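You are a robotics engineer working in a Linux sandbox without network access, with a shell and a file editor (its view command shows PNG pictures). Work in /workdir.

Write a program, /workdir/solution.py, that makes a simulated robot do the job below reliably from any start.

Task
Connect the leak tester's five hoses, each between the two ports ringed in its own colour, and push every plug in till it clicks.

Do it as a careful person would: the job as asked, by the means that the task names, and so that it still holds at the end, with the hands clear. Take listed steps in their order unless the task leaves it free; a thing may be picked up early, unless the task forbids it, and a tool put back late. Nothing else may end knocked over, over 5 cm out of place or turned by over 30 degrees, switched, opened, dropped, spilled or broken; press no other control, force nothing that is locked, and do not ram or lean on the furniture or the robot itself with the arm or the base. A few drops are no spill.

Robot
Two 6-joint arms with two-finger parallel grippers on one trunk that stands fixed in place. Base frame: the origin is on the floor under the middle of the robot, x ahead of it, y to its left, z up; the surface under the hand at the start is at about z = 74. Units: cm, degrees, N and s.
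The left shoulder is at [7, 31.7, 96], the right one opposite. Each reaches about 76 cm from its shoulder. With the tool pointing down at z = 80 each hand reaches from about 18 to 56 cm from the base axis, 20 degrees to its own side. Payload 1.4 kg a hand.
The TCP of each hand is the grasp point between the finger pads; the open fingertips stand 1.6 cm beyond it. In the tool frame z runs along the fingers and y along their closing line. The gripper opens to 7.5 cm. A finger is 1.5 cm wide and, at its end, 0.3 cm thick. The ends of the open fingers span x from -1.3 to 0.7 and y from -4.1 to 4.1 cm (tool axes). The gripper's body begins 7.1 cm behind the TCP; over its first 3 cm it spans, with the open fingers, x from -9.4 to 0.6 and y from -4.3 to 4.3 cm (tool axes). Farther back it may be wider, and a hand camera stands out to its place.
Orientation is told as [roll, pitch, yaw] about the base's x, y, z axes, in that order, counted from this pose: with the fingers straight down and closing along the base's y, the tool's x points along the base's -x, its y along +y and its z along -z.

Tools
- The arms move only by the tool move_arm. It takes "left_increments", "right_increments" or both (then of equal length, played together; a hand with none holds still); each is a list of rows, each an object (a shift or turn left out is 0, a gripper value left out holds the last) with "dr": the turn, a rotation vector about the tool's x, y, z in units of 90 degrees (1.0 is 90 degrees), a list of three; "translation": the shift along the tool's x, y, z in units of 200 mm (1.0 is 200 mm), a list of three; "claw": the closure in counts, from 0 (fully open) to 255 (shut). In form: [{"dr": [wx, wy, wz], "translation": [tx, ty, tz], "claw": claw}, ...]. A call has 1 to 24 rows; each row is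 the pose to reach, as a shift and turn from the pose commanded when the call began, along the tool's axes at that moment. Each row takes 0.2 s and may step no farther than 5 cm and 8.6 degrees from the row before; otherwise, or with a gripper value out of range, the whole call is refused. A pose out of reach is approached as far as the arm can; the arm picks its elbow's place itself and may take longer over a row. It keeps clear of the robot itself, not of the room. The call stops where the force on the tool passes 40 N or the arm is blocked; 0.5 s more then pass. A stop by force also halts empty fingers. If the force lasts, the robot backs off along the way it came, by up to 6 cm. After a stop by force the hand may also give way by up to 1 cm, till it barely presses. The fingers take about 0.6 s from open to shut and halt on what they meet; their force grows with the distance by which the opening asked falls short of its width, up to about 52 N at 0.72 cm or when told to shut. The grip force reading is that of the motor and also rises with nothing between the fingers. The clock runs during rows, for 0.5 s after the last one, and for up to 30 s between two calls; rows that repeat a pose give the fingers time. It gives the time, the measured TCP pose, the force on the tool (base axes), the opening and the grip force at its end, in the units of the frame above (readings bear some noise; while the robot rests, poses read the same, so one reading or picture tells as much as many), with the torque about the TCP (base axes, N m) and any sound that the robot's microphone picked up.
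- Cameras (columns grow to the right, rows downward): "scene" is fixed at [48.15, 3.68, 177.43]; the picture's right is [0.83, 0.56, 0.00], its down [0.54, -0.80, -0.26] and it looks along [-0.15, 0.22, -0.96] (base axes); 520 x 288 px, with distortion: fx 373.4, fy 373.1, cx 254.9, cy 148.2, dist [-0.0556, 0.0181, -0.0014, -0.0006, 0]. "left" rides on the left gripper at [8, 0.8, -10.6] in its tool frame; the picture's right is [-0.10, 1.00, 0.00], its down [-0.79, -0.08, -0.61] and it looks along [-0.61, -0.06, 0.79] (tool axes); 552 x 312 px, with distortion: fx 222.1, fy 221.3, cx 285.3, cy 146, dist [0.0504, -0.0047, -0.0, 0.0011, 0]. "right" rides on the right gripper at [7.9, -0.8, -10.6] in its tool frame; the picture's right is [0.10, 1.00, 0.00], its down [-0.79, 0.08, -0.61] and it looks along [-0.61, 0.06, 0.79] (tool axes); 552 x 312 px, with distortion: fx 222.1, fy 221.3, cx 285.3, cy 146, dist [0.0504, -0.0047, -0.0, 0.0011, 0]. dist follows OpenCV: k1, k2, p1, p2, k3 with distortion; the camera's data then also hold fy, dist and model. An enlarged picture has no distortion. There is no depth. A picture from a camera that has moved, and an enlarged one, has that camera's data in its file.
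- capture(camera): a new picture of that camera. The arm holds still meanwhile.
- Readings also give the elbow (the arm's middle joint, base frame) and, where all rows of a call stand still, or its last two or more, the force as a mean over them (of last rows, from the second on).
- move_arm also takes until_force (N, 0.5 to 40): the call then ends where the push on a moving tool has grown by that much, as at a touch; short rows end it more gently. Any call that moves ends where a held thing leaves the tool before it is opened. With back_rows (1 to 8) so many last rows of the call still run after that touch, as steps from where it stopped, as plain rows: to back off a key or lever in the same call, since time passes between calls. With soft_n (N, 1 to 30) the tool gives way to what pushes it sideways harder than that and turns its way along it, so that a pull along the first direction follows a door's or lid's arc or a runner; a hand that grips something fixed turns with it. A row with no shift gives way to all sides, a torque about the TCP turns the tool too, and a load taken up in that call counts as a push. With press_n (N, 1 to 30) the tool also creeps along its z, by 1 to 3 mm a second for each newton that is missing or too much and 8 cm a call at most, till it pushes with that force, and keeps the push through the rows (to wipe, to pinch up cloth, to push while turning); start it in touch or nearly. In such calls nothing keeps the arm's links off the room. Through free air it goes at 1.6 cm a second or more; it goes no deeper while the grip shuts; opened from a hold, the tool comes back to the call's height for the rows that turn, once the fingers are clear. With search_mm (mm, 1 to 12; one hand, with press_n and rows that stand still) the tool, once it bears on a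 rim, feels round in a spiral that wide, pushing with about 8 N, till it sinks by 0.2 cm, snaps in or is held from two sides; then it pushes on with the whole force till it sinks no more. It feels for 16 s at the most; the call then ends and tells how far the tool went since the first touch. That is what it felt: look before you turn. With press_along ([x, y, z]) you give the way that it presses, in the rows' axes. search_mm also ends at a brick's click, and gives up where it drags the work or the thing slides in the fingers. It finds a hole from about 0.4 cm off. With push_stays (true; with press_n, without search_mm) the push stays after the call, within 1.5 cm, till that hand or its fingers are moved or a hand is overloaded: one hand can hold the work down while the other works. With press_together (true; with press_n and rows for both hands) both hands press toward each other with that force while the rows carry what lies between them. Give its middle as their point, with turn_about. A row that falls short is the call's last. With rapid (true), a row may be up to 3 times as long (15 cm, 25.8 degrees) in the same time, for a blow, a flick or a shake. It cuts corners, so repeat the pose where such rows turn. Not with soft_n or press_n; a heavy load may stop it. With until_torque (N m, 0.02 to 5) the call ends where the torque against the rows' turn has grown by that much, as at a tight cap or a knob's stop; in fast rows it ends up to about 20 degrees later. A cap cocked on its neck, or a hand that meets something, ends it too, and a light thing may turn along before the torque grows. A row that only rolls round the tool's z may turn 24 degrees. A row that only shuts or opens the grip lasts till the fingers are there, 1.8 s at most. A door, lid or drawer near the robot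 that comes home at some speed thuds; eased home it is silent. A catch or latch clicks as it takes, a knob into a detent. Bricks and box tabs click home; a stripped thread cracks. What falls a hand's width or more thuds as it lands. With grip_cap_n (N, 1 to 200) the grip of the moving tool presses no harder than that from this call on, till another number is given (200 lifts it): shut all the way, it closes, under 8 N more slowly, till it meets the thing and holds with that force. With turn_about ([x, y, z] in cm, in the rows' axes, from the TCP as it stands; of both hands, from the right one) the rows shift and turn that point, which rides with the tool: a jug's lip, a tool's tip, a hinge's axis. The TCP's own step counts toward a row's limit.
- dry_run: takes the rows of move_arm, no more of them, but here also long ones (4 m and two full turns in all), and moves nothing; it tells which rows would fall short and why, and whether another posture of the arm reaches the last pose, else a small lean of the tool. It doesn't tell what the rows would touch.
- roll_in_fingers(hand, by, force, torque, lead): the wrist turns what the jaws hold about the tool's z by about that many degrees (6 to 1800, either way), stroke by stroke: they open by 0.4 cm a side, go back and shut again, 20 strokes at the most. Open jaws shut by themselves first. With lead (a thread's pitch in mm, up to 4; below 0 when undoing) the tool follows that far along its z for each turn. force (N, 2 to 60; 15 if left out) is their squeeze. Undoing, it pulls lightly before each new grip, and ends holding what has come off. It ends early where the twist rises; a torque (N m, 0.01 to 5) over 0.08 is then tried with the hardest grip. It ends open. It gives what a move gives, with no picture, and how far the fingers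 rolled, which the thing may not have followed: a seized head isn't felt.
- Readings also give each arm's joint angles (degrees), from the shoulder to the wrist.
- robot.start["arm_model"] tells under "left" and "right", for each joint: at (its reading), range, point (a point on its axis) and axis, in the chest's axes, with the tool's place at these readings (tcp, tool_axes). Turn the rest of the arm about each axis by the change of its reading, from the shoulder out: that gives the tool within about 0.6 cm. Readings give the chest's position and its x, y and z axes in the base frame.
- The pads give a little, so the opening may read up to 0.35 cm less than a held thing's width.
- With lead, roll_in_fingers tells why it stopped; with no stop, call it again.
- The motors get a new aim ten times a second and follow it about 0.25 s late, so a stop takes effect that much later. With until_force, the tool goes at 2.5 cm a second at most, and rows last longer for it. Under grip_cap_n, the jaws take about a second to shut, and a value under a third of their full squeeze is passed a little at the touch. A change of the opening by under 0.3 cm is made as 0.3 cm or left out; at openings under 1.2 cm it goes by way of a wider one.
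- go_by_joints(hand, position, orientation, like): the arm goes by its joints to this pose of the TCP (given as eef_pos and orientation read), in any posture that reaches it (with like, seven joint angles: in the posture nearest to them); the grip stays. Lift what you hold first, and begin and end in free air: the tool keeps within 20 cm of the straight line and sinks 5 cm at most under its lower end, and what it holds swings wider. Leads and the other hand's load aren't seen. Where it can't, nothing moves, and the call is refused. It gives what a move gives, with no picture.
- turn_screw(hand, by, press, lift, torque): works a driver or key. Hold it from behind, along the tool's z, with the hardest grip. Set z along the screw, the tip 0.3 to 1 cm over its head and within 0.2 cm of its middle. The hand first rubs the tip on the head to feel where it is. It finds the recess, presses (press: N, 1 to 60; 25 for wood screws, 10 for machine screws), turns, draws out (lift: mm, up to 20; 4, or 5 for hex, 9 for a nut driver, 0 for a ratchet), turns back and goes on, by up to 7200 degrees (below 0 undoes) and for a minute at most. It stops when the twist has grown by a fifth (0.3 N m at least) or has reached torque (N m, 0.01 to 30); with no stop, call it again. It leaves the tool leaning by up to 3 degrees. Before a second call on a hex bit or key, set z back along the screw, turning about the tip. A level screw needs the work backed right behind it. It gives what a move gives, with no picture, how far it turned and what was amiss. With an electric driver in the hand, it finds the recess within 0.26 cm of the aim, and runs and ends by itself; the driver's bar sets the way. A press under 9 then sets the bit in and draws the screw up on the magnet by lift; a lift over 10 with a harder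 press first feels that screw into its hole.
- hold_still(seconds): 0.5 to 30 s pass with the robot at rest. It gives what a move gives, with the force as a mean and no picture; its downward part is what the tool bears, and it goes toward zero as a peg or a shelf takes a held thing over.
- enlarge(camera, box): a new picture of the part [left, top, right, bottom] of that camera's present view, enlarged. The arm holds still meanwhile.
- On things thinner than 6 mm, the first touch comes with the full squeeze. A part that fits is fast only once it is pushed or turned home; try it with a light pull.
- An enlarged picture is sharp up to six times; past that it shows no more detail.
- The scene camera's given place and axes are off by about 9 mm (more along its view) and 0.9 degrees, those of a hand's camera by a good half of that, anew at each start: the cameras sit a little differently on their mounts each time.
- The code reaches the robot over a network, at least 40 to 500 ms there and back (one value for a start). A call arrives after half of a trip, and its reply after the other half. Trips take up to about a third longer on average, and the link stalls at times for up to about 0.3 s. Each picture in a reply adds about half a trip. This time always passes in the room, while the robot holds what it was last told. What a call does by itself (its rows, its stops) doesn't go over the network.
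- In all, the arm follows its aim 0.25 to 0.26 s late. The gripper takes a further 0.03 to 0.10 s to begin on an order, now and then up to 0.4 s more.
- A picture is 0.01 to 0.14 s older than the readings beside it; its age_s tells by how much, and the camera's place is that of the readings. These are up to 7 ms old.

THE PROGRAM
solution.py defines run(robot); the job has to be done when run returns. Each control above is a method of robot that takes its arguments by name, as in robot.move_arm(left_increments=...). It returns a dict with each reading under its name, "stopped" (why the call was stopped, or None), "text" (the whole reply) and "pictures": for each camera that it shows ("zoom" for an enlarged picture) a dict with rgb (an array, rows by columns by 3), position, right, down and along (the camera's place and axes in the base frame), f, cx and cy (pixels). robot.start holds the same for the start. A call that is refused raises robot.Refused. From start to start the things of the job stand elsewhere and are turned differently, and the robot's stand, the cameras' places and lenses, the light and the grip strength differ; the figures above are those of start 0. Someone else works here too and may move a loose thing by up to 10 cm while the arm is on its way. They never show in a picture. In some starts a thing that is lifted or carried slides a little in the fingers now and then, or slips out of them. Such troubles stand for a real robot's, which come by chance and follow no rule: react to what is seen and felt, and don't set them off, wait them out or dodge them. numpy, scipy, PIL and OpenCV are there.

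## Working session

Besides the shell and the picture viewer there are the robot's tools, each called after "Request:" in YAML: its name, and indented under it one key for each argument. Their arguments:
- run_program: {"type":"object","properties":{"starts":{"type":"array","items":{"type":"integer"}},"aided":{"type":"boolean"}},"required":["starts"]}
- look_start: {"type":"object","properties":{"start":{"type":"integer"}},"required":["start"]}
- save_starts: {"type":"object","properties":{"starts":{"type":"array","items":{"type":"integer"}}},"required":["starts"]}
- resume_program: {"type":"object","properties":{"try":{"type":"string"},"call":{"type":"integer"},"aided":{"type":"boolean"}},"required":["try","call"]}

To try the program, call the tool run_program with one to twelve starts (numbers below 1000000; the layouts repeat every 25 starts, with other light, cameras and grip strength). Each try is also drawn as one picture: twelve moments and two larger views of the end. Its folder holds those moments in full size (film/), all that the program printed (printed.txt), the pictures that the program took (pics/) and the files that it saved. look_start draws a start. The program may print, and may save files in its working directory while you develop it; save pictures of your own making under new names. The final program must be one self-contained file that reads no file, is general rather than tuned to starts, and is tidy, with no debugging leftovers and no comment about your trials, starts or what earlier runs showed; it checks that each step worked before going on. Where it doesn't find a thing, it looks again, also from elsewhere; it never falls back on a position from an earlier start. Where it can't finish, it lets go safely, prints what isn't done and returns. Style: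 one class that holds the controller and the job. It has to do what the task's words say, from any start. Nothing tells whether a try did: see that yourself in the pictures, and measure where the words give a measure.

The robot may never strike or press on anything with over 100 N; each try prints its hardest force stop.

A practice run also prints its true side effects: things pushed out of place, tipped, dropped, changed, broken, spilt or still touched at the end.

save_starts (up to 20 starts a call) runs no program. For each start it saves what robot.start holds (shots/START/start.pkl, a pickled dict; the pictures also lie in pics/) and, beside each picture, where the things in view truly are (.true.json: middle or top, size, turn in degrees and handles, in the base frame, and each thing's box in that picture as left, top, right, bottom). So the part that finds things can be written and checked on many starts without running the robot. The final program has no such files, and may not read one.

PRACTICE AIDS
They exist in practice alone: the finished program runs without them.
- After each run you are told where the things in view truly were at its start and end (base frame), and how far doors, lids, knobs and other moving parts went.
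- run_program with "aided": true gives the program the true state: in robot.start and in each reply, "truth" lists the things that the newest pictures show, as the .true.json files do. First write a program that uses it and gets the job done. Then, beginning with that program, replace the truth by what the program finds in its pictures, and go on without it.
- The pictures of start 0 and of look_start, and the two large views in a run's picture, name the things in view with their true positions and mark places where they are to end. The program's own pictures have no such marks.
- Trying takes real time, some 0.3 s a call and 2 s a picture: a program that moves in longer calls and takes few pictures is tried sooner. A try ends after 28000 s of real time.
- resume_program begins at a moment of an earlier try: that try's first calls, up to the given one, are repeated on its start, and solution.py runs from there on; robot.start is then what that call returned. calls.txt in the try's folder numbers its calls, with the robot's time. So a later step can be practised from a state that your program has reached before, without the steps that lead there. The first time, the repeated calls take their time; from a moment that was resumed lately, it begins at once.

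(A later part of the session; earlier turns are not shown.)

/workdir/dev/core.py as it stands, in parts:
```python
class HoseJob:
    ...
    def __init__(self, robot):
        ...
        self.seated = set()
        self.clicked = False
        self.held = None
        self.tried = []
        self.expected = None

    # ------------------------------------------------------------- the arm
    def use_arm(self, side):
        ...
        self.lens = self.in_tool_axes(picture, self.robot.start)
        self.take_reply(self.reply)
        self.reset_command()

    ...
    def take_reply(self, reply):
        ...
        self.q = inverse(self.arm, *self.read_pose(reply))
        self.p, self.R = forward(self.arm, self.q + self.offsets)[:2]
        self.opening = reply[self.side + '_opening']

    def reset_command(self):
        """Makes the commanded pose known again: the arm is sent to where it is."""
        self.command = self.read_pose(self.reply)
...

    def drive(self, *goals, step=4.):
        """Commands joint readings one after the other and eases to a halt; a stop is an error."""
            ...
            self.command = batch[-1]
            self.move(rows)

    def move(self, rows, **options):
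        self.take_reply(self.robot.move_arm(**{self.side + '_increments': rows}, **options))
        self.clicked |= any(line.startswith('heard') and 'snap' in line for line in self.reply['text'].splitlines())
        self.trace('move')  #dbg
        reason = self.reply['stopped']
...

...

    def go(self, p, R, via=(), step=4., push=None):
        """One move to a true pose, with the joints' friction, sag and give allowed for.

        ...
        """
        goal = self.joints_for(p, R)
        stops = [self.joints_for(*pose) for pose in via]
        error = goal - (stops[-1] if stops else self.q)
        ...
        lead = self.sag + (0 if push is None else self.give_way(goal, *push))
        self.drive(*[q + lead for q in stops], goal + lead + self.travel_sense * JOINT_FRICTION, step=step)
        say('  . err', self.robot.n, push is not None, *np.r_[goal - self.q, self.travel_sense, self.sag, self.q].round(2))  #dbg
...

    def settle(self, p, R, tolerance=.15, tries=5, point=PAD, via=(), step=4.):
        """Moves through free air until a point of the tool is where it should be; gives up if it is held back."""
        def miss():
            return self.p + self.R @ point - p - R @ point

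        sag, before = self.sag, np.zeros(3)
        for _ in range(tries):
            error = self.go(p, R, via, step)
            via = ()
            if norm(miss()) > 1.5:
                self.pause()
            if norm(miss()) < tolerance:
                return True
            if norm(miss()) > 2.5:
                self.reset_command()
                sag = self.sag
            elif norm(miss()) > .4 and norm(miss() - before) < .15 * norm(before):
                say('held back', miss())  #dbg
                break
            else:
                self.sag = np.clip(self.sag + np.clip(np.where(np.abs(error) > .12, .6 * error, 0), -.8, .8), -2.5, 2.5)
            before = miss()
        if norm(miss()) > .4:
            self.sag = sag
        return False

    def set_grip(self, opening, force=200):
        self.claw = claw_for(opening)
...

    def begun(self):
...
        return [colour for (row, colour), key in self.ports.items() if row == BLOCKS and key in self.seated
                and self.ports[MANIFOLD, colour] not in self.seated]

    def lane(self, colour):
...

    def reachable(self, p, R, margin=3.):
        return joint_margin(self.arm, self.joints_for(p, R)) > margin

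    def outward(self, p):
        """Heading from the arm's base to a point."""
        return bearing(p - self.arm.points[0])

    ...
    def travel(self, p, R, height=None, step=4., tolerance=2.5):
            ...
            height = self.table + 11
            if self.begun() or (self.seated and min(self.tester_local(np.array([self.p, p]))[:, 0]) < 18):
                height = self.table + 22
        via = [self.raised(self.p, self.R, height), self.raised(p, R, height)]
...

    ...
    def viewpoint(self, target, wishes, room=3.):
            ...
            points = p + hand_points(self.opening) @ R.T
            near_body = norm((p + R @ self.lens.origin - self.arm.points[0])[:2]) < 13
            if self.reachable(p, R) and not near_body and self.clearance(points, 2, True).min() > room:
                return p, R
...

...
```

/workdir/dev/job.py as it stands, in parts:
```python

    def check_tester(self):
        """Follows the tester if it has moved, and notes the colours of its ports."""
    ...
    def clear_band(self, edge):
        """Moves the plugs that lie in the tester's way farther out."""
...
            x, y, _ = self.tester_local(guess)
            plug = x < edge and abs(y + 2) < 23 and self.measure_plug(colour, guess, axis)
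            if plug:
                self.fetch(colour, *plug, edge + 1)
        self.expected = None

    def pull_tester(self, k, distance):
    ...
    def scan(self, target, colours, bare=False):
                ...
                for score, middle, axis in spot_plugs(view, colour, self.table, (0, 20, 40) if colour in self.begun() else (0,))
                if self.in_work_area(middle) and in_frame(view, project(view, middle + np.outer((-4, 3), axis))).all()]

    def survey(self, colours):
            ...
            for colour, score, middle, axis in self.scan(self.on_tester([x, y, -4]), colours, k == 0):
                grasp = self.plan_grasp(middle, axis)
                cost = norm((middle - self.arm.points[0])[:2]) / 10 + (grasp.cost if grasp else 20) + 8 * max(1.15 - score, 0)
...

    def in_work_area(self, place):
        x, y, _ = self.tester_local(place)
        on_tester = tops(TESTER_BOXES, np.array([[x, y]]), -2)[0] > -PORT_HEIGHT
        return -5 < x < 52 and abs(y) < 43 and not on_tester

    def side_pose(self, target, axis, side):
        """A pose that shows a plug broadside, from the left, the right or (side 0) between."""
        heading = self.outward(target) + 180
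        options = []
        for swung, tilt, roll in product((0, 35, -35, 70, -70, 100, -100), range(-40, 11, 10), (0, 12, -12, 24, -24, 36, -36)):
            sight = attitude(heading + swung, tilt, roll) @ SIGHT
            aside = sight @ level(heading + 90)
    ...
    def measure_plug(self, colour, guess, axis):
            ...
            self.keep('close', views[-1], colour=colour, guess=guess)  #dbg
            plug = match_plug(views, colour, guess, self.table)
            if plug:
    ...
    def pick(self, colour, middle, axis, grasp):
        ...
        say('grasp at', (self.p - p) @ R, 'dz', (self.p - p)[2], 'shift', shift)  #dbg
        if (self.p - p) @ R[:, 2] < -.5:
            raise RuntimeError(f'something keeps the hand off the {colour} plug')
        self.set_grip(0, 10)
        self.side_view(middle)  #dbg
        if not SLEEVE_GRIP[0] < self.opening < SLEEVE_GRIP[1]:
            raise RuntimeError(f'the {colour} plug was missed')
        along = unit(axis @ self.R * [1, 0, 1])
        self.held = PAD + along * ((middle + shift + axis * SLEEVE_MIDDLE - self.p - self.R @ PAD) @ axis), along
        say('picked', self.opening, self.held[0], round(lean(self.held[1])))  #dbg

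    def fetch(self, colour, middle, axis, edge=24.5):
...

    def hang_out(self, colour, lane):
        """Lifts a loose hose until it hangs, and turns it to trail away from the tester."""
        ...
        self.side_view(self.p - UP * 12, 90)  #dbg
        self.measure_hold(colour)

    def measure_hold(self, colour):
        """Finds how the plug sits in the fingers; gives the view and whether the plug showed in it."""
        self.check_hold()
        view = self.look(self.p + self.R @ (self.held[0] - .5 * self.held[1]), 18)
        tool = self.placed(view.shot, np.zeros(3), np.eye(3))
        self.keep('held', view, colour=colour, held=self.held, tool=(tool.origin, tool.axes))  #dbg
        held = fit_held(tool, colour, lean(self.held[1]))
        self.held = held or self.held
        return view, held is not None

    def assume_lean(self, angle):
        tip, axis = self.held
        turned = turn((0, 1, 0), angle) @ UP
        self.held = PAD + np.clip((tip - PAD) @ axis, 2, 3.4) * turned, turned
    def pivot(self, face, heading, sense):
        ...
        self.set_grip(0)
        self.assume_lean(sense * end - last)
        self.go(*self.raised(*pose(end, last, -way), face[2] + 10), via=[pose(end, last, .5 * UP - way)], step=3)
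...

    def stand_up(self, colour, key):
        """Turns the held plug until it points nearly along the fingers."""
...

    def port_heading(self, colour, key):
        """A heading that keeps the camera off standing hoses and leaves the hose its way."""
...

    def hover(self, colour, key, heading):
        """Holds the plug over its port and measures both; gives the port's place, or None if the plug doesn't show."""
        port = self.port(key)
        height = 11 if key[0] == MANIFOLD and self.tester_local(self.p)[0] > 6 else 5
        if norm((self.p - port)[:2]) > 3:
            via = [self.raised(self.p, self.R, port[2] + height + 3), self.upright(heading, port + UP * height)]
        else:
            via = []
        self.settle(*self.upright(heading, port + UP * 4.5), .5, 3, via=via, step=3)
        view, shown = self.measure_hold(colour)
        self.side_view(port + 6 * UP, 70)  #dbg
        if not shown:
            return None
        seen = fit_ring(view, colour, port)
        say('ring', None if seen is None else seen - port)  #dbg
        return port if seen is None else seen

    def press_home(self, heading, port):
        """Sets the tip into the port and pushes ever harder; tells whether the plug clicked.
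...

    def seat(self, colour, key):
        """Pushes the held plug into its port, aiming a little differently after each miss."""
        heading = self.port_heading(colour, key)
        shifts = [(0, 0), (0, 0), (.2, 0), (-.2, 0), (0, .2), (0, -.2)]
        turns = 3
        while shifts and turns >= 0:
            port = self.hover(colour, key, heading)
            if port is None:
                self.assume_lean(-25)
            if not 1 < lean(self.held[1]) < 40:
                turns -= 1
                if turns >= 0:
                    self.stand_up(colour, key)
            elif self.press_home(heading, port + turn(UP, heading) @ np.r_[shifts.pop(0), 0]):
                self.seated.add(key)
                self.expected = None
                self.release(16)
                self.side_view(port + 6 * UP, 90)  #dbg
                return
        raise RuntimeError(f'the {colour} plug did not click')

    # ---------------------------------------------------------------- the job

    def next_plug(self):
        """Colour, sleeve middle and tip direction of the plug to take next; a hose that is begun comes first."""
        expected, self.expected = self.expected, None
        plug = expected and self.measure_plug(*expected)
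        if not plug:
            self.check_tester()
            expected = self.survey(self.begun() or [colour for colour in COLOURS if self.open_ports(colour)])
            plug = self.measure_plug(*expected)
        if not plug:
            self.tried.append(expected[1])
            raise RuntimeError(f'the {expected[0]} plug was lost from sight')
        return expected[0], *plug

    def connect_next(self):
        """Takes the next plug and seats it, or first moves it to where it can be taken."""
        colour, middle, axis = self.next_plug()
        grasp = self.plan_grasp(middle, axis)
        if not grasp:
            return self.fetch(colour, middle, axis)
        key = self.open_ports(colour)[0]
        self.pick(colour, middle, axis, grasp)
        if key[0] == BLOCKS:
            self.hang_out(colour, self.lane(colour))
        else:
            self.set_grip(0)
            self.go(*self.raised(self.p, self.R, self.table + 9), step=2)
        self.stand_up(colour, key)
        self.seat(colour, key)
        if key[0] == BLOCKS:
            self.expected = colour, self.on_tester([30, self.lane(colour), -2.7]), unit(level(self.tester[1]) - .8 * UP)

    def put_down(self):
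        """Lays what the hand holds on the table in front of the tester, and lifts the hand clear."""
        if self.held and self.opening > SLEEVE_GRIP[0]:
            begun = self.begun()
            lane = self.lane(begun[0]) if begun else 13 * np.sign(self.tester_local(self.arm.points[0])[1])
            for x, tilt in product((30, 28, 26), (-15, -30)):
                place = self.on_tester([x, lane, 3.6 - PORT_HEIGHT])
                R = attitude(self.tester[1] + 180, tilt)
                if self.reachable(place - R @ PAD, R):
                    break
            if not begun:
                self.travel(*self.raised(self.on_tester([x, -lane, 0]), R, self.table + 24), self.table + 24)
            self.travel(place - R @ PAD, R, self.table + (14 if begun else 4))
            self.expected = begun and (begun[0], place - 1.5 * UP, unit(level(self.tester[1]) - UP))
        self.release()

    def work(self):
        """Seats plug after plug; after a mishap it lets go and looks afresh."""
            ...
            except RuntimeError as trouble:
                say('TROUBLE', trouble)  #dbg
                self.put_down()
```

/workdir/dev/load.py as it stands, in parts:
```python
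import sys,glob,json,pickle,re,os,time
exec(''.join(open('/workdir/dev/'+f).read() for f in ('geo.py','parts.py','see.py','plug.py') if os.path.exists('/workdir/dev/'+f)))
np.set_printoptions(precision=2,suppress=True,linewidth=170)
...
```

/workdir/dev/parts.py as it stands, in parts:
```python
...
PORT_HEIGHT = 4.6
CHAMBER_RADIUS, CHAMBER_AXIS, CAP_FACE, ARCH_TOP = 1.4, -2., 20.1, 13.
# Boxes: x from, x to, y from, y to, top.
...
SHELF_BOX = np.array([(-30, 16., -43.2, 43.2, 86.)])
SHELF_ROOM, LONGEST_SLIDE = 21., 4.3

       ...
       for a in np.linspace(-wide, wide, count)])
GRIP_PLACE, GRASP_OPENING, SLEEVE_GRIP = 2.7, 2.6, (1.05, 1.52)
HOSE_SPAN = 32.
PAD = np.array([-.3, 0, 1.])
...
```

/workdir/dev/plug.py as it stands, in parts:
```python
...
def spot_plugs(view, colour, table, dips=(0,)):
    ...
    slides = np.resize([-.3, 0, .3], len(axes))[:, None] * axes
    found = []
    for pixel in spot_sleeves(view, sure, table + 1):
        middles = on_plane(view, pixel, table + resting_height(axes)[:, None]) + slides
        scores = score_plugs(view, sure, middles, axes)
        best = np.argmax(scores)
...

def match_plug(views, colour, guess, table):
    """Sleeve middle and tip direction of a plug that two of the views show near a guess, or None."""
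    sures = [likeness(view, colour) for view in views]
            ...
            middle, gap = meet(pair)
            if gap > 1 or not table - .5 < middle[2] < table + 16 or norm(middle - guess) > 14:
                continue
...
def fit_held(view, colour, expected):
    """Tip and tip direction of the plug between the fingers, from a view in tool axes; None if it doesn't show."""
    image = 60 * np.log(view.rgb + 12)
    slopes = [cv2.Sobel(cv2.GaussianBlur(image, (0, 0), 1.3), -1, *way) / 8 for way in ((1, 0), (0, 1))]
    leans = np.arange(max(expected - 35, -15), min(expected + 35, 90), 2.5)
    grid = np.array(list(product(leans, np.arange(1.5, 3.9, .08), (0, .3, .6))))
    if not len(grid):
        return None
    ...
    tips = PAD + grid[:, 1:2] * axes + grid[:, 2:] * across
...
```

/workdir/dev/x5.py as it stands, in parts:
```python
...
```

View /workdir/tmp/a.png

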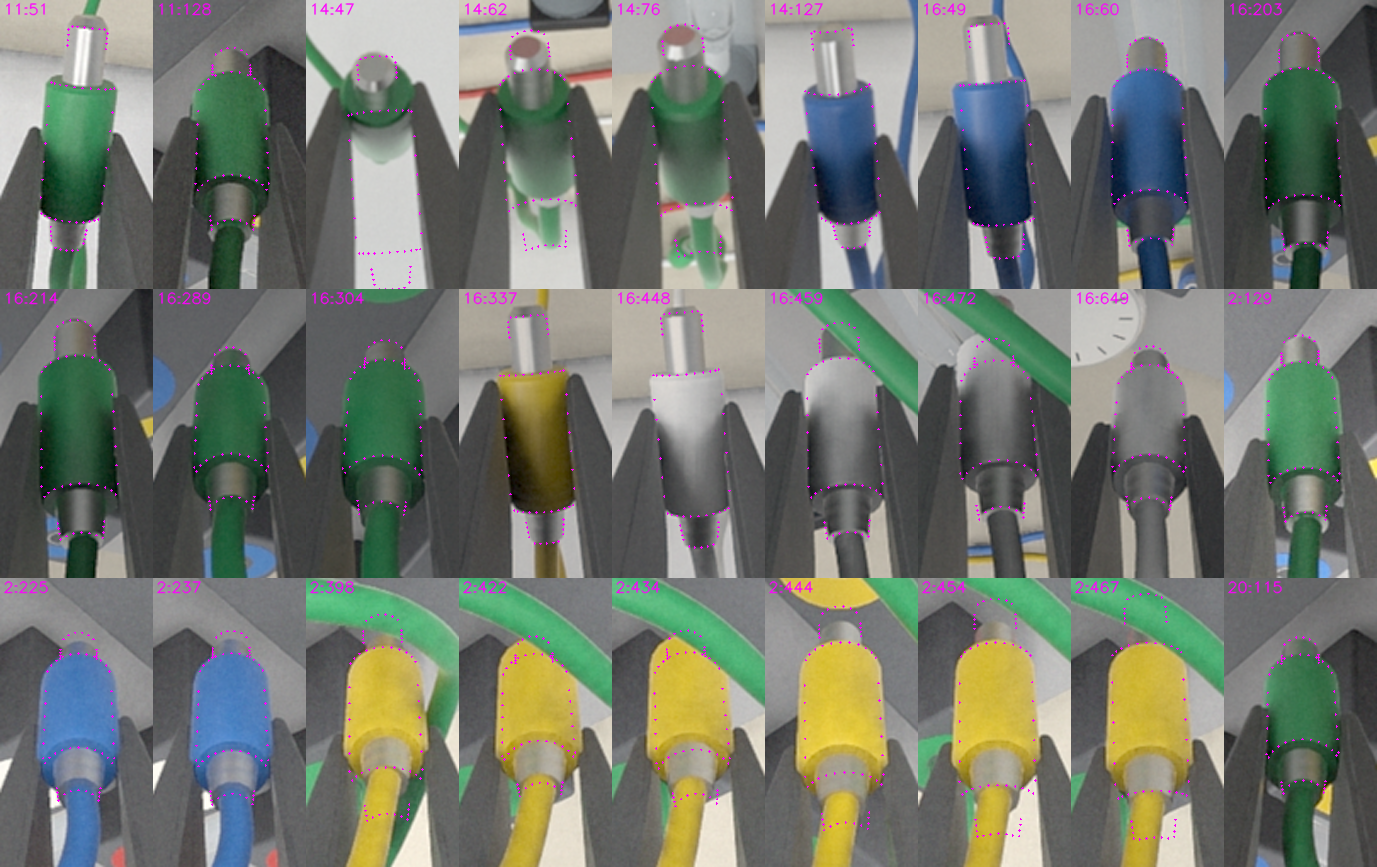

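```bash
cd /workdir; cat > tmp/e5.py <<'E'
exec(open('/workdir/tmp/sub.py').read())
# ---- core
sub('core.py', """        self.opening = reply[self.side + '_opening']
""", """        self.opening = reply[self.side + '_opening']
        self.heard.update(word for line in reply.get('text', '').splitlines() if line.startswith('heard')
                          for word in ('snap', 'pop') if word in line)
""")
sub('core.py', """        self.clicked |= any(line.startswith('heard') and 'snap' in line for line in self.reply['text'].splitlines())
""", "")
sub('core.py', "        self.clicked = False\n", "        self.heard = set()\n")
sub('core.py', "        self.held = None\n", "        self.held, self.trust = None, 0\n        self.loose = []\n")
sub('core.py', "        self.take_reply(self.reply)\n        say('calibrated'", "        self.p, self.R = forward(self.arm, self.q + self.offsets)[:2]\n        say('calibrated'")
sub('core.py', "def drive(self, *goals, step=4.):", "def drive(self, *goals, step=4., **options):")
sub('core.py', "            self.move(rows)\n", "            self.move(rows, **options)\n")
sub('core.py', "def go(self, p, R, via=(), step=4., push=None):", "def go(self, p, R, via=(), step=4., push=None, **options):")
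sub('core.py', "* JOINT_FRICTION, step=step)", "* JOINT_FRICTION, step=step, **options)")
sub('core.py', """        goal = self.joints_for(p, R)
        stops =""", """        if norm(p - self.p) > 6:
            self.sag = np.zeros(6)
        goal = self.joints_for(p, R)
        stops =""")
func('core.py', 'settle', '''
    def settle(self, p, R, tolerance=.15, tries=5, point=PAD, via=(), step=4.):
        """Moves through free air until a point of the tool is where it should be; gives up if it is held back."""
        def miss():
            return self.p + self.R @ point - p - R @ point

        before = np.zeros(3)
        for _ in range(tries):
            error = self.go(p, R, via, step)
            via = ()
            if norm(miss()) > 1.5:
                self.pause()
                error = self.joints_for(p, R) - self.q
            if norm(miss()) < tolerance:
                return True
            if norm(miss()) > 2.5:
                self.reset_command()
            elif norm(miss()) > .4 and norm(miss() - before) < .15 * norm(before):
                say('held back', miss())  #dbg
                break
            else:
                self.sag = self.sag + .55 * error * min(.8 / norm(miss()), 1) * (np.abs(error) > .12)
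            before = miss()
        if norm(miss()) > .5:
            self.sag = np.zeros(6)
        return False
''')
func('core.py', 'begun', '''
    def begun(self):
        """Colours of the hoses that have one end seated."""
        return [colour for colour in COLOURS if self.seated and len(self.open_ports(colour)) == 1]
''')
func('core.py', 'reachable', '''
    def reachable(self, p, R, margin=3.):
        """Whether the joints allow a pose, with the camera clear of the arm's own base."""
        return (joint_margin(self.arm, self.joints_for(p, R)) > margin
                and norm((p + R @ self.lens.origin - self.arm.points[0])[:2]) > BASE_ROOM)
''')
sub('core.py', """            near_body = norm((p + R @ self.lens.origin - self.arm.points[0])[:2]) < 13
            if self.reachable(p, R) and not near_body and self.clearance(points, 2, True).min() > room:""",
"""            if self.reachable(p, R) and self.clearance(points, 2, True).min() > room:""")
sub('core.py', """            if self.begun() or (self.seated and min(self.tester_local(np.array([self.p, p]))[:, 0]) < 18):
                height = self.table + 22""", """            if self.begun() or (self.seated and min(self.tester_local(np.array([self.p, p]))[:, 0]) < 18):
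                height = self.table + 23""")
sub('parts.py', "SHELF_ROOM, LONGEST_SLIDE = 21., 4.3", "SHELF_ROOM, BASE_ROOM, LONGEST_SLIDE = 21., 12., 4.3")
sub('parts.py', "GRIP_PLACE, GRASP_OPENING, SLEEVE_GRIP = 2.7, 2.6, (1.05, 1.52)\nHOSE_SPAN = 32.", "GRIP_PLACE, GRASP_OPENING, SLEEVE_GRIP = 2.7, 2.6, (1.05, 1.52)\nUPRIGHT_LEANS = 1., 37.")
sub('parts.py', "ARCH_TOP = 1.4, -2., 20.1, 13.", "ARCH_TOP = 1.4, -2., 20.1, 14.")
# ---- plug
sub('plug.py', "def match_plug(views, colour, guess, table):\n    \"\"\"Sleeve middle and tip direction of a plug that two of the views show near a guess, or None.\"\"\"",
 "def match_plug(views, colour, guess, table, is_free):\n    \"\"\"Sleeve middle and tip direction of a plug that two of the views show at a free place near a guess, or None.\"\"\"")
sub('plug.py', "if gap > 1 or not table - .5 < middle[2] < table + 16 or norm(middle - guess) > 14:", "if gap > 1 or not table - .5 < middle[2] < table + 16 or norm(middle - guess) > 14 or not is_free(middle):")
sub('plug.py', '"""Tip and tip direction of the plug between the fingers, from a view in tool axes; None if it doesn\'t show."""', '"""Merit, tip and tip direction of the plug between the fingers, from a view in tool axes."""')
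sub('plug.py', "    if not len(grid):\n        return None\n", "")
sub('plug.py', "leans = np.arange(max(expected - 35, -15), min(expected + 35, 90), 2.5)", "leans = np.arange(np.clip(expected - 35, -15, 55), np.clip(expected + 35, 20, 90), 2.5)")
sub('plug.py', "np.arange(1.5, 3.9, .08), (0, .3, .6))", "np.arange(1.5, 4.1, .08), (0, .3, .6))")
sub('plug.py', "return (tip, axis) if share > .55 and merit - share > .68 else None", "return merit, tip, axis")
# ---- job
sub('job.py', "plug = match_plug(views, colour, guess, self.table)", "plug = match_plug(views, colour, guess, self.table, self.is_free)")
func('job.py', 'in_work_area', '''
    def in_work_area(self, place):
        x, y, _ = self.tester_local(place)
        on_tester = tops(TESTER_BOXES, np.array([[x, y]]), -2)[0] > -PORT_HEIGHT
        return -5 < x < 52 and abs(y) < 43 and not on_tester

    def is_free(self, place):
        """Whether a place lies outside the tester."""
        local = self.tester_local(place)
        return local[2] > tops(TESTER_BOXES, local[None], 0)[0]
''')
sub('job.py', """        found = []
        for k, (x, y) in enumerate(((32, 0), (32, 26), (32, -26), (12, 30), (12, -30), (45, 12), (45, -12))):
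            for colour, score, middle, axis in self.scan(self.on_tester([x, y, -4]), colours, k == 0):
""", """        found, self.loose = [], []
        for k, (x, y) in enumerate(((32, 0), (32, 26), (32, -26), (12, 30), (12, -30), (45, 12), (45, -12))):
            for colour, score, middle, axis in self.scan(self.on_tester([x, y, -4]), colours, k == 0):
                self.loose.append(middle)
""")
func('job.py', 'plan_grasp', '''
    def plan_grasp(self, middle, axis, rough=False, senses=(1, -1)):
        """The best way to take a plug by its sleeve, with its tip towards the camera (sense 1) or away from it.

        A rough grasp serves only to move it. Where the hose rises towards the camera, the hand is set askew.
        """
        options = []
        for sense, tilt, roll in product(senses, range(-35, 26, 5), range(-55, 56, 5) if rough else range(-25, 26, 5)):
            R = turn(axis, roll) @ attitude(bearing(sense * axis), tilt)
            angle = lean(axis @ R)
            skew = -20 * np.sign(self.lens.origin[1]) * (-47 < angle < 0)
            if rough:
                cost = abs(roll) / 5 + abs(tilt) / 10
            elif -68 < angle < 81:
                cost = abs(roll) / 4 + (max(angle - 65, 0) / 4 if sense > 0 else 1 + abs(angle + 52) / 8 + abs(skew) / 10)
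            else:
                continue
            options.append(SimpleNamespace(cost=cost, R=turn(UP, skew) @ R, sense=sense, opening=GRASP_OPENING + abs(skew) / 40))
        for grasp in sorted(options, key=lambda option: option.cost):
            R = grasp.R
            p = middle - axis * (GRIP_PLACE - SLEEVE_MIDDLE - .35 * (axis[2] < -.3)) - R @ PAD
            grasp.lift = max(self.table - (p + hand_points(2 * SLEEVE_RADIUS) @ R.T)[:, 2].min(), 0)
            grasp.p = p + UP * grasp.lift
            if grasp.lift > (.6 if rough else .27) or not self.reachable(grasp.p, R, 5) or not self.reachable(p - 4 * R[:, 2], R, 0):
                continue
            points = grasp.p + hand_points(grasp.opening) @ R.T
            if (self.clearance(points, .5) > np.minimum(points[:, 2] - self.table, .4) - .01).all():
                return grasp
        return None
''')
sub('job.py', """        if (self.p - p) @ R[:, 2] < -.5:
            raise RuntimeError(f'something keeps the hand off the {colour} plug')
        self.set_grip(0, 10)
        self.side_view(middle)  #dbg
        if not SLEEVE_GRIP[0] < self.opening < SLEEVE_GRIP[1]:
            raise RuntimeError(f'the {colour} plug was missed')
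        along = unit(axis @ self.R * [1, 0, 1])
        self.held = PAD + along * ((middle + shift + axis * SLEEVE_MIDDLE - self.p - self.R @ PAD) @ axis), along
        say('picked', self.opening, self.held[0], round(lean(self.held[1])))  #dbg
""", """        if (self.p - p) @ R[:, 2] < -.65:
            raise RuntimeError(f'something keeps the hand off the {colour} plug')
        if axis[2] < -.3: self.side_view(middle, 30)  #dbg
        self.close_on(colour, axis, (middle + shift + axis * SLEEVE_MIDDLE - self.p - self.R @ PAD) @ axis)

    def close_on(self, colour, axis, length):
        \"\"\"Shuts the fingers on a sleeve; on a plug that its hose would shove away, briskly.\"\"\"
        self.set_grip(0, 200 if axis[2] < -.3 else 10)
        self.side_view(self.p, 30)  #dbg
        if not SLEEVE_GRIP[0] < self.opening < SLEEVE_GRIP[1]:
            raise RuntimeError(f'the {colour} plug was missed')
        self.assume(lean(axis @ self.R), length)
        say('picked', self.opening, self.held[0], round(lean(self.held[1])))  #dbg
""")
func('job.py', 'fetch', '''
    def better_place(self, colour, middle, axis, sense, edge):
        """A free place near a plug, beyond an edge in front of the tester, and a good grasp for it there."""
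        others = [place for place in self.loose if norm(place - middle) > 3]
        options = []
        for x, y, heading in product((edge, edge + 2), range(-30, 31, 3), (-110, -90, -70, 0, 70, 90, 110)):
            place, way = self.on_tester([x, y, SLEEVE_RADIUS - PORT_HEIGHT]), level(self.tester[1] + heading)
            crowding = sum(max(7 - norm(place - other), 0) for other in others)
            taut = max(abs(y - self.lane(colour)) - 10, 0) * (colour in self.begun())
            effort = norm(place - middle) / 4 + abs(swing(UP, axis, way)) / 15 + max(-(place - middle) @ way, 0) / 3 + crowding + taut
            options.append((effort + max(norm((place - self.arm.points[0])[:2]) - 50, 0), place, way))
        trials = [(effort, place, way, self.plan_grasp(place, way, senses=[sense]))
                  for effort, place, way in sorted(options, key=lambda option: option[0])[:24]]
        trials = [trial for trial in trials if trial[3]]
        if not trials:
            raise RuntimeError(f'there is no better place for the {colour} plug')
        return min(trials, key=lambda trial: trial[0] + trial[3].cost)[1:]

    def fetch(self, colour, middle, axis, edge=26.):
        """Takes a plug as best it can, brings it to a better place and there presses it home into a light grip."""
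        rough = self.plan_grasp(middle, axis, True)
        if not rough:
            self.tried += [middle] * 2
            raise RuntimeError(f'the {colour} plug is out of reach')
        place, way, grasp = self.better_place(colour, middle, axis, rough.sense, edge)
        say('fetch', colour, self.tester_local(middle), '->', self.tester_local(place), way, 'cost', rough.cost, grasp.cost)  #dbg
        self.pick(colour, middle, axis, rough)
        self.set_grip(0)
        via = [(self.p - 2 * self.R[:, 2] + UP, self.R), self.raised(grasp.p, grasp.R, self.table + 4)]
        self.settle(grasp.p + 1.6 * UP, grasp.R, .4, 2, via=via, step=2.5)
        self.check_hold()
        self.set_grip(0, 2)
        self.go(grasp.p, grasp.R, step=1, push=(-6 * UP, place))
        say('regrip', self.p - grasp.p)  #dbg
        self.go(self.p, grasp.R)
        self.close_on(colour, way, GRIP_PLACE)
''')
sub('job.py', """        for colour, _, guess, axis in self.scan(self.on_tester([32, 0, -4]), COLOURS, True):
""", """        plugs = self.scan(self.on_tester([32, 0, -4]), COLOURS, True)
        self.loose = [plug[2] for plug in plugs]
        for colour, _, guess, axis in plugs:
""")
sub('job.py', "                self.fetch(colour, *plug, edge + 1)\n        self.expected = None\n", "                self.fetch(colour, *plug, edge + 2)\n                self.loose.append(self.p)\n                self.release()\n")
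func('job.py', 'hang_out', '''
    def hang_out(self, lane):
        """Lifts a loose hose until it hangs, and turns it to trail away from the tester."""
        R = attitude(self.tester[1] + 180, -20)
        above = self.raised(self.on_tester([CAP_FACE + 5, lane, 0]), R, self.table + 26)
        self.go(*above, via=[self.raised(self.p, self.R, self.table + 8), self.raised(self.p, self.R, self.table + 24)])
        self.side_view(self.p - UP * 12, 90)  #dbg
''')
func('job.py', 'measure_hold', '''
    def measure_hold(self, colour):
        """Finds how the plug sits in the fingers, unless it was seen far better before; gives the view."""
        self.check_hold()
        view = self.look(self.p + self.R @ (self.held[0] - .5 * self.held[1]), 18)
        tool = self.placed(view.shot, np.zeros(3), np.eye(3))
        self.keep('held', view, colour=colour, held=self.held, tool=(tool.origin, tool.axes))  #dbg
        merit, tip, axis = fit_held(tool, colour, lean(self.held[1]))
        self.trust = max(self.trust - .15, 0)
        if merit > max(self.trust, 1.3):
            self.held, self.trust = (tip, axis), merit
        return view
''')
func('job.py', 'assume_lean', '''
    def assume(self, angle, length=None):
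        """Takes the plug to sit at a lean, until it is seen."""
        if length is None:
            length = np.clip((self.held[0] - PAD) @ self.held[1], 2, 3.6)
        axis = turn((0, 1, 0), angle) @ UP
        self.held, self.trust = (PAD + length * axis, axis), 0
''')
sub('job.py', "self.assume_lean(sense * end - last)", "self.assume(sense * end - last)")
func('job.py', 'stand_up', '''
    def is_upright(self):
        return self.trust > 0 and UPRIGHT_LEANS[0] < lean(self.held[1]) < UPRIGHT_LEANS[1]

    def stand_up(self, colour, key):
        """Turns the held plug until it is seen to point nearly along the fingers."""
        yaw, lane = self.tester[1], PORTS[key][1]
        side = np.sign(self.lane(colour) - lane) or (1 if lane < 0 else -1)
        if not self.trust and lean(self.held[1]) > 0:
            self.measure_hold(colour)
        for _ in range(4):
            if self.is_upright():
                return
            if self.tester_local(self.p)[0] < 11:
                self.lift_clear(self.table + 18)
            if lean(self.held[1]) > 15:
                self.pivot(self.on_tester([CAP_FACE, lane, 0]), yaw + 180, 1)
            else:
                self.pivot(self.on_tester([15, lane + side * CHAMBER_RADIUS, CHAMBER_AXIS - .3]), yaw + side * 90, -1)
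            self.measure_hold(colour)
            if not self.trust:
                self.assume(-20)
        if not self.is_upright():
            raise RuntimeError(f'the {colour} plug does not stand up in the fingers')
''')
func('job.py', 'port_heading', '''
    def port_heading(self, colour, key, swung=0):
        """A heading that keeps the hand off the robot and the arches, and leaves the held hose its way."""
        wished = 180 if key[0] == BLOCKS else 125 * np.sign(self.lane(colour) - PORTS[key][1])
        arches = [np.linspace(PORTS[self.ports[BLOCKS, other]], PORTS[self.ports[MANIFOLD, other]], 9) + 11 * UP
                  for other in COLOURS if key[0] == BLOCKS and not self.open_ports(other)]

        def cost(heading):
            p, R = self.upright(heading, self.port(key) - SLEEVE_FRONT * UP)
            room = self.clearance(p + hand_points(GRASP_OPENING) @ R.T).min()
            x, y, _ = ((self.on_tester(np.reshape(arches, (-1, 3))) - p) @ R).T
            return (abs(heading - self.tester[1] - wished - swung) / 20 + np.minimum(1.6 - x, 5.3 - np.abs(y)).max(initial=0)
                    + 10 * max(-room, 0) + 50 * (not (self.reachable(p, R) and self.reachable(p + 6 * UP, R))))

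        return min(self.tester[1] + wished + np.arange(-55, 56, 5), key=cost)
''')
func('job.py', 'hover', '''
    def hover(self, colour, key, heading):
        """Holds the plug over its port and measures both; gives the port's place."""
        port = self.port(key)
        height = 11 if key[0] == MANIFOLD and self.tester_local(self.p)[0] > 6 else 5
        if norm((self.p - port)[:2]) > 3:
            via = [self.raised(self.p, self.R, port[2] + height + 3), self.upright(heading, port + UP * height)]
        else:
            via = [(self.p + 2 * UP, self.R)] * int(self.p[2] < port[2] + 5)
        self.settle(*self.upright(heading, port + UP * 4.5), .5, 3, via=via, step=3)
        seen = fit_ring(self.measure_hold(colour), colour, port)
        self.side_view(port + 6 * UP, 70)  #dbg
        say('ring', None if seen is None else seen - port, 'heading', round(wrap(heading - self.tester[1])))  #dbg
        return port if seen is None else seen
''')
func('job.py', 'press_home', '''
    def press_home(self, heading, aim):
        """Sets the tip down at a place and pushes ever harder until it clicks; gives how high the tip came to rest."""
        tip = self.held[0]
        self.heard.discard('snap')
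        self.settle(*self.upright(heading, aim + .55 * UP), .1, 6, point=tip, step=1)
        say('aimed', self.p + self.R @ tip - aim)  #dbg
        for depth in (.3, .8):
            self.go(*self.upright(heading, aim - depth * UP), step=.6)
            touch = self.p + self.R @ tip
            say('touch', depth, touch - aim)  #dbg
            if touch[2] > aim[2] - depth + .12:
                break
        heights = [touch[2]]
        try:
            for force in (7, 14, 21, 27, 33):
                self.go(*self.upright(heading, np.r_[touch[:2], heights[-1]]), step=.8, push=(-force * UP, aim))
                place = self.p + self.R @ tip
                heights.append(place[2])
                say('push', force, place - aim, 'snap' in self.heard, self.reply[self.side + '_ft_force'])  #dbg
                stuck = force > 14 and place[2] > aim[2] - .5 and heights[-2] - place[2] < .12
                if 'snap' in self.heard or stuck or norm((place - touch)[:2]) > .7:
                    break
            self.go(*self.upright(heading, np.r_[touch[:2], heights[-1] + .15]), step=1.5)
        except RuntimeError:
            self.check_hold()
        return heights[:3][-1]
''')
func('job.py', 'seat', '''
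    def seat(self, colour, key):
        """Pushes the held plug into its port.

        The tip's distance from the camera is known least well; the height at which a miss rests puts that right.
        """
        beyond = 0.
        for swung, *shift in ((0, 0, 0), (0, 0, 0), (0, 0, 0), (15, 0, 0), (15, 0, .2), (-15, 0, -.2), (-15, .2, 0), (0, -.2, 0), (0, 0, 0)):
            if not self.is_upright():
                self.stand_up(colour, key)
                beyond = 0.
            heading = self.port_heading(colour, key, swung)
            port = self.hover(colour, key, heading)
            if not self.is_upright():
                continue
            sight = self.upright(heading, port)[1] @ (self.held[0] - self.lens.origin)
            rest = self.press_home(heading, port + beyond * sight / sight[2] + turn(UP, heading) @ np.r_[shift, 0])
            if 'snap' in self.heard:
                self.seated.add(key)
                self.expected = None
                self.set_grip(GRASP_OPENING)
                self.held = None
                self.lift_clear(self.table + 23)
                self.side_view(port + 6 * UP, 90)  #dbg
                return
            beyond = np.clip(rest - port[2] + .07, -.6, .6) * (rest > port[2] - .85)
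        raise RuntimeError(f'the {colour} plug did not click')

    def lift_clear(self, height):
        """Lifts the hand from among the arches; if one hangs on it, the hand backs down and rises elsewhere."""
        p, R = self.p, self.R
        ahead, out = unit(R[:, 0] * [1, 1, 0]), level(self.tester[1])
        low = p + UP * np.clip(self.tester[0][2] + 6 - p[2], -2, 3.5)
        via = []
        for shift in (0 * out, -4 * ahead, 5 * out, 3 * ahead, 9 * out - 3 * ahead):
            try:
                if via:
                    self.go(low + shift, R, via, step=2)
                self.go(*self.raised(p + shift, R, height), **dict(until_force=6) if len(self.seated) > 2 else {})
                return
            except RuntimeError:
                say('hooked', self.reply[self.side + '_ft_force'])  #dbg
                via = [(low + shift, R)]
        self.go(*self.raised(self.p, R, height), step=2)

    def hang_anew(self, colour):
        """Draws out a hose's one seated plug, lifts the hose from where it lies and seats it afresh."""
        key = next(self.ports[row, colour] for row in (BLOCKS, MANIFOLD) if self.ports[row, colour] in self.seated)
        say('anew', colour, key)  #dbg
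        self.seated.discard(key)
        self.assume(10, GRIP_PLACE)
        p, R = self.upright(self.port_heading(colour, key), self.port(key) - SLEEVE_FRONT * UP)
        self.seated.add(key)
        self.held = None
        behind = p - 4 * unit(R[:, 0] * [1, 1, 0])
        self.claw = claw_for(3.4)
        self.travel(behind + .6 * UP, R, tolerance=.4)
        self.settle(p, R, .25, 3, step=1.2)
        self.close_on(colour, -UP, GRIP_PLACE)
        self.set_grip(0)
        self.heard.discard('pop')
        start = self.p
        for force in (8, 14, 20, 26, 32):
            self.go(start + .5 * UP, R, step=.8, push=(force * UP, p))
            say('unplug', force, self.p - start, self.heard)  #dbg
            if 'pop' in self.heard or self.p[2] > start[2] + 2:
                break
        else:
            self.go(start, R, step=1.5)
            raise RuntimeError(f'the {colour} plug does not come out')
        self.heard.discard('pop')
        self.seated.discard(key)
        self.lift_clear(self.table + 26)
        R = attitude(self.tester[1] + 180, -20)
        far, near = (self.raised(self.on_tester([x, self.lane(colour), 0]), R, self.table + z) for x, z in ((30, 27), (22, 11)))
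        self.go(*near, via=[far], step=2.5)
        self.seat(colour, self.ports[BLOCKS, colour])
''')
func('job.py', 'connect_next', '''
    def connect_next(self):
        """Takes the next plug and seats it."""
        if 'pop' in self.heard:
            self.check_seats()
        begun = self.begun()
        if begun and (self.setbacks > 2 or self.open_ports(begun[0])[0][0] == BLOCKS):
            colour, self.setbacks = begun[0], 0
            self.check_tester()
            self.hang_anew(colour)
        else:
            colour, middle, axis = self.next_plug()
            grasp = self.plan_grasp(middle, axis)
            if grasp:
                self.pick(colour, middle, axis, grasp)
            else:
                self.fetch(colour, middle, axis)
            self.set_grip(0)
            if begun:
                self.go(*self.raised(self.p, self.R, self.table + 9), step=2)
            else:
                self.hang_out(self.lane(colour))
            self.seat(colour, self.open_ports(colour)[0])
        self.setbacks = 0
        if colour in self.begun():
            self.expected = colour, self.on_tester([30, self.lane(colour), -2.7]), unit(level(self.tester[1]) - .8 * UP)

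    def check_seats(self):
        """Looks at the ports from several sides, and strikes out those that show empty."""
        self.heard.discard('pop')
        for view in self.port_views():
            empty = {key for key, place in self.match_rings(find_rings(view), 2) if key in self.seated}
            say('seats', empty)  #dbg
            self.seated -= empty
''')
func('job.py', 'check_tester', '''
    def port_views(self):
        """Views of the ports, one after the other."""
        middle = self.on_tester([3.75, 0, 0])
        for heading, roll in ((180, 0), (150, 15), (210, -15), (110, 0), (250, 0)):
            pose = self.viewpoint(middle, [(heading, t, roll, d) for d in (27, 31, 35, 39) for t in (20, 10, 0, -10)], 2)
            if pose:
                self.travel(*pose)
                view = self.look(middle, 50)
                self.keep('tester', view)  #dbg
                yield view

    def check_tester(self):
        """Follows the tester if it has moved, and notes the colours of its ports."""
        for view in self.port_views():
            rings = find_rings(view)
            pairs = self.match_rings(rings, 13)
            if len(pairs) >= min(2, len(PORTS) - len(self.seated) - 1):
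                self.follow([(key, on_plane(view, project(view, place), self.port(key)[2])) for key, place in pairs], .4)
                self.name_ports(view, rings)
                if len(self.ports) == len(PORTS):
                    return
        if len(self.ports) < len(PORTS):
            raise RuntimeError('the ports are not in sight')
''')
sub('core.py', "        self.tried = []\n", "        self.tried = []\n        self.setbacks = 0\n")
sub('job.py', "                say('TROUBLE', trouble)  #dbg\n", "                say('TROUBLE', trouble)  #dbg\n                self.setbacks += 1\n")
sub('job.py', """        if self.held and self.opening > SLEEVE_GRIP[0]:
            begun""", """        if self.tester_local(self.p)[0] < 11:
            if not self.held:
                self.set_grip(GRASP_OPENING)
            self.lift_clear(self.table + 18)
        if self.held and self.opening > SLEEVE_GRIP[0]:
            begun""")
sub('x5.py', "10, 6", "10, 10")
s=open('/workdir/dev/s.py').read()
s=s.replace("'?' if v[1]<=.55 or v[0]<=.68 else ''","'?' if v[1]+v[0]<=1.3 else '~' if v[0]+v[1]<1.45 else ''").replace("' noring' if not v else ' ring(%s)'%f1(v) if max(map(abs,v))>.45 else ''","' noring' if len(v)<2 else ' ring(%s)'%f1(v[:3]) if max(map(abs,v[:3]))>.6 else ''")
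s=s.replace("'thud' in l or","'thud' in l or 'pop' in l or").replace("[:70]),end","[-40:].replace('; the commanded pose is now the measured one','')),end").replace("re.sub(r'.*\\] ','',l).strip()","re.sub(r'.*\\] |stopped in row.*?: |; the comm.*|\\(the read.*','',l).strip()")
s=s.replace("        elif w[0]=='touch': pass\n","        elif w[0] in('touch','room'): pass\n        elif w[0]=='regrip': print(' rg%.1f'%v[2],end='')\n").replace("[:45],end","[:28],end")
open('/workdir/dev/s.py','w').write(s)
E
python3 tmp/e5.py && sh dev/mk.sh x5.py && python3 -m pyflakes solution.py 2>/dev/null | head; grep -n "clicked\|HOSE_SPAN\|assume_lean" solution.py
cat > tmp/t19.py <<'E'
exec(open('/workdir/dev/load.py').read())
for v in load('030*'):
    if v.tag=='tester' and v.seated:
        o,yaw=v.tester; R=find_rings(v)
        near={k for k in PORTS for c,p in R if norm((o+turn(UP,yaw)@PORTS[k]-p)[:2])<2}
        print(v.run[-7:],v.n,'seated',len(v.seated),'open seen',len(near-v.seated),'of',10-len(v.seated),'FALSE' if near&v.seated else '',near&v.seated or '',end=' | ')
E
python3 tmp/t19.py | sed 's/seated//g;s/open seen//g' | cut -c1-2500
```

```text
start11 146  2  7 of 8   | start11 156  2  7 of 8   | start11 166  2  7 of 8   | start11 178  2  7 of 8   | start11 188  2  7 of 8   | start14 229  2  8 of 8   | start14 318  4  6 of 6   | start14 334  4  6 of 6   | start14 348  4  6 of 6   | start14 360  4  6 of 6   | start16 319  2  8 of 8   | start16 428  2  8 of 8   | start16 623  3  7 of 7   | _start2 144  2  7 of 8   | _start2 266  4  5 of 6   | _start2 529  6  3 of 4   | _start2 656  8  2 of 2   | _start2 670  8  2 of 2   | start20 131  2  7 of 8   | start20 237  4  5 of 6   | start20 249  4  5 of 6   | start20 419  6  3 of 4   | start24 525  1  9 of 9   | _start3 129  2  8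 of 8   | _start3 216  4  5 of 6   | _start3 313  4  5 of 6   | _start3 415  6  3 of 4 FALSE {(1, 1)} | _start3 533  7  2 of 3 FALSE {(1, 1)} | _start3 551  7  2 of 3 FALSE {(1, 1)} | _start3 569  7  2 of 3 FALSE {(1, 1)} | _start9 306  2  8 of 8   | _start9 366  3  7 of 7   | _start9 411  4  6 of 6   | 
```

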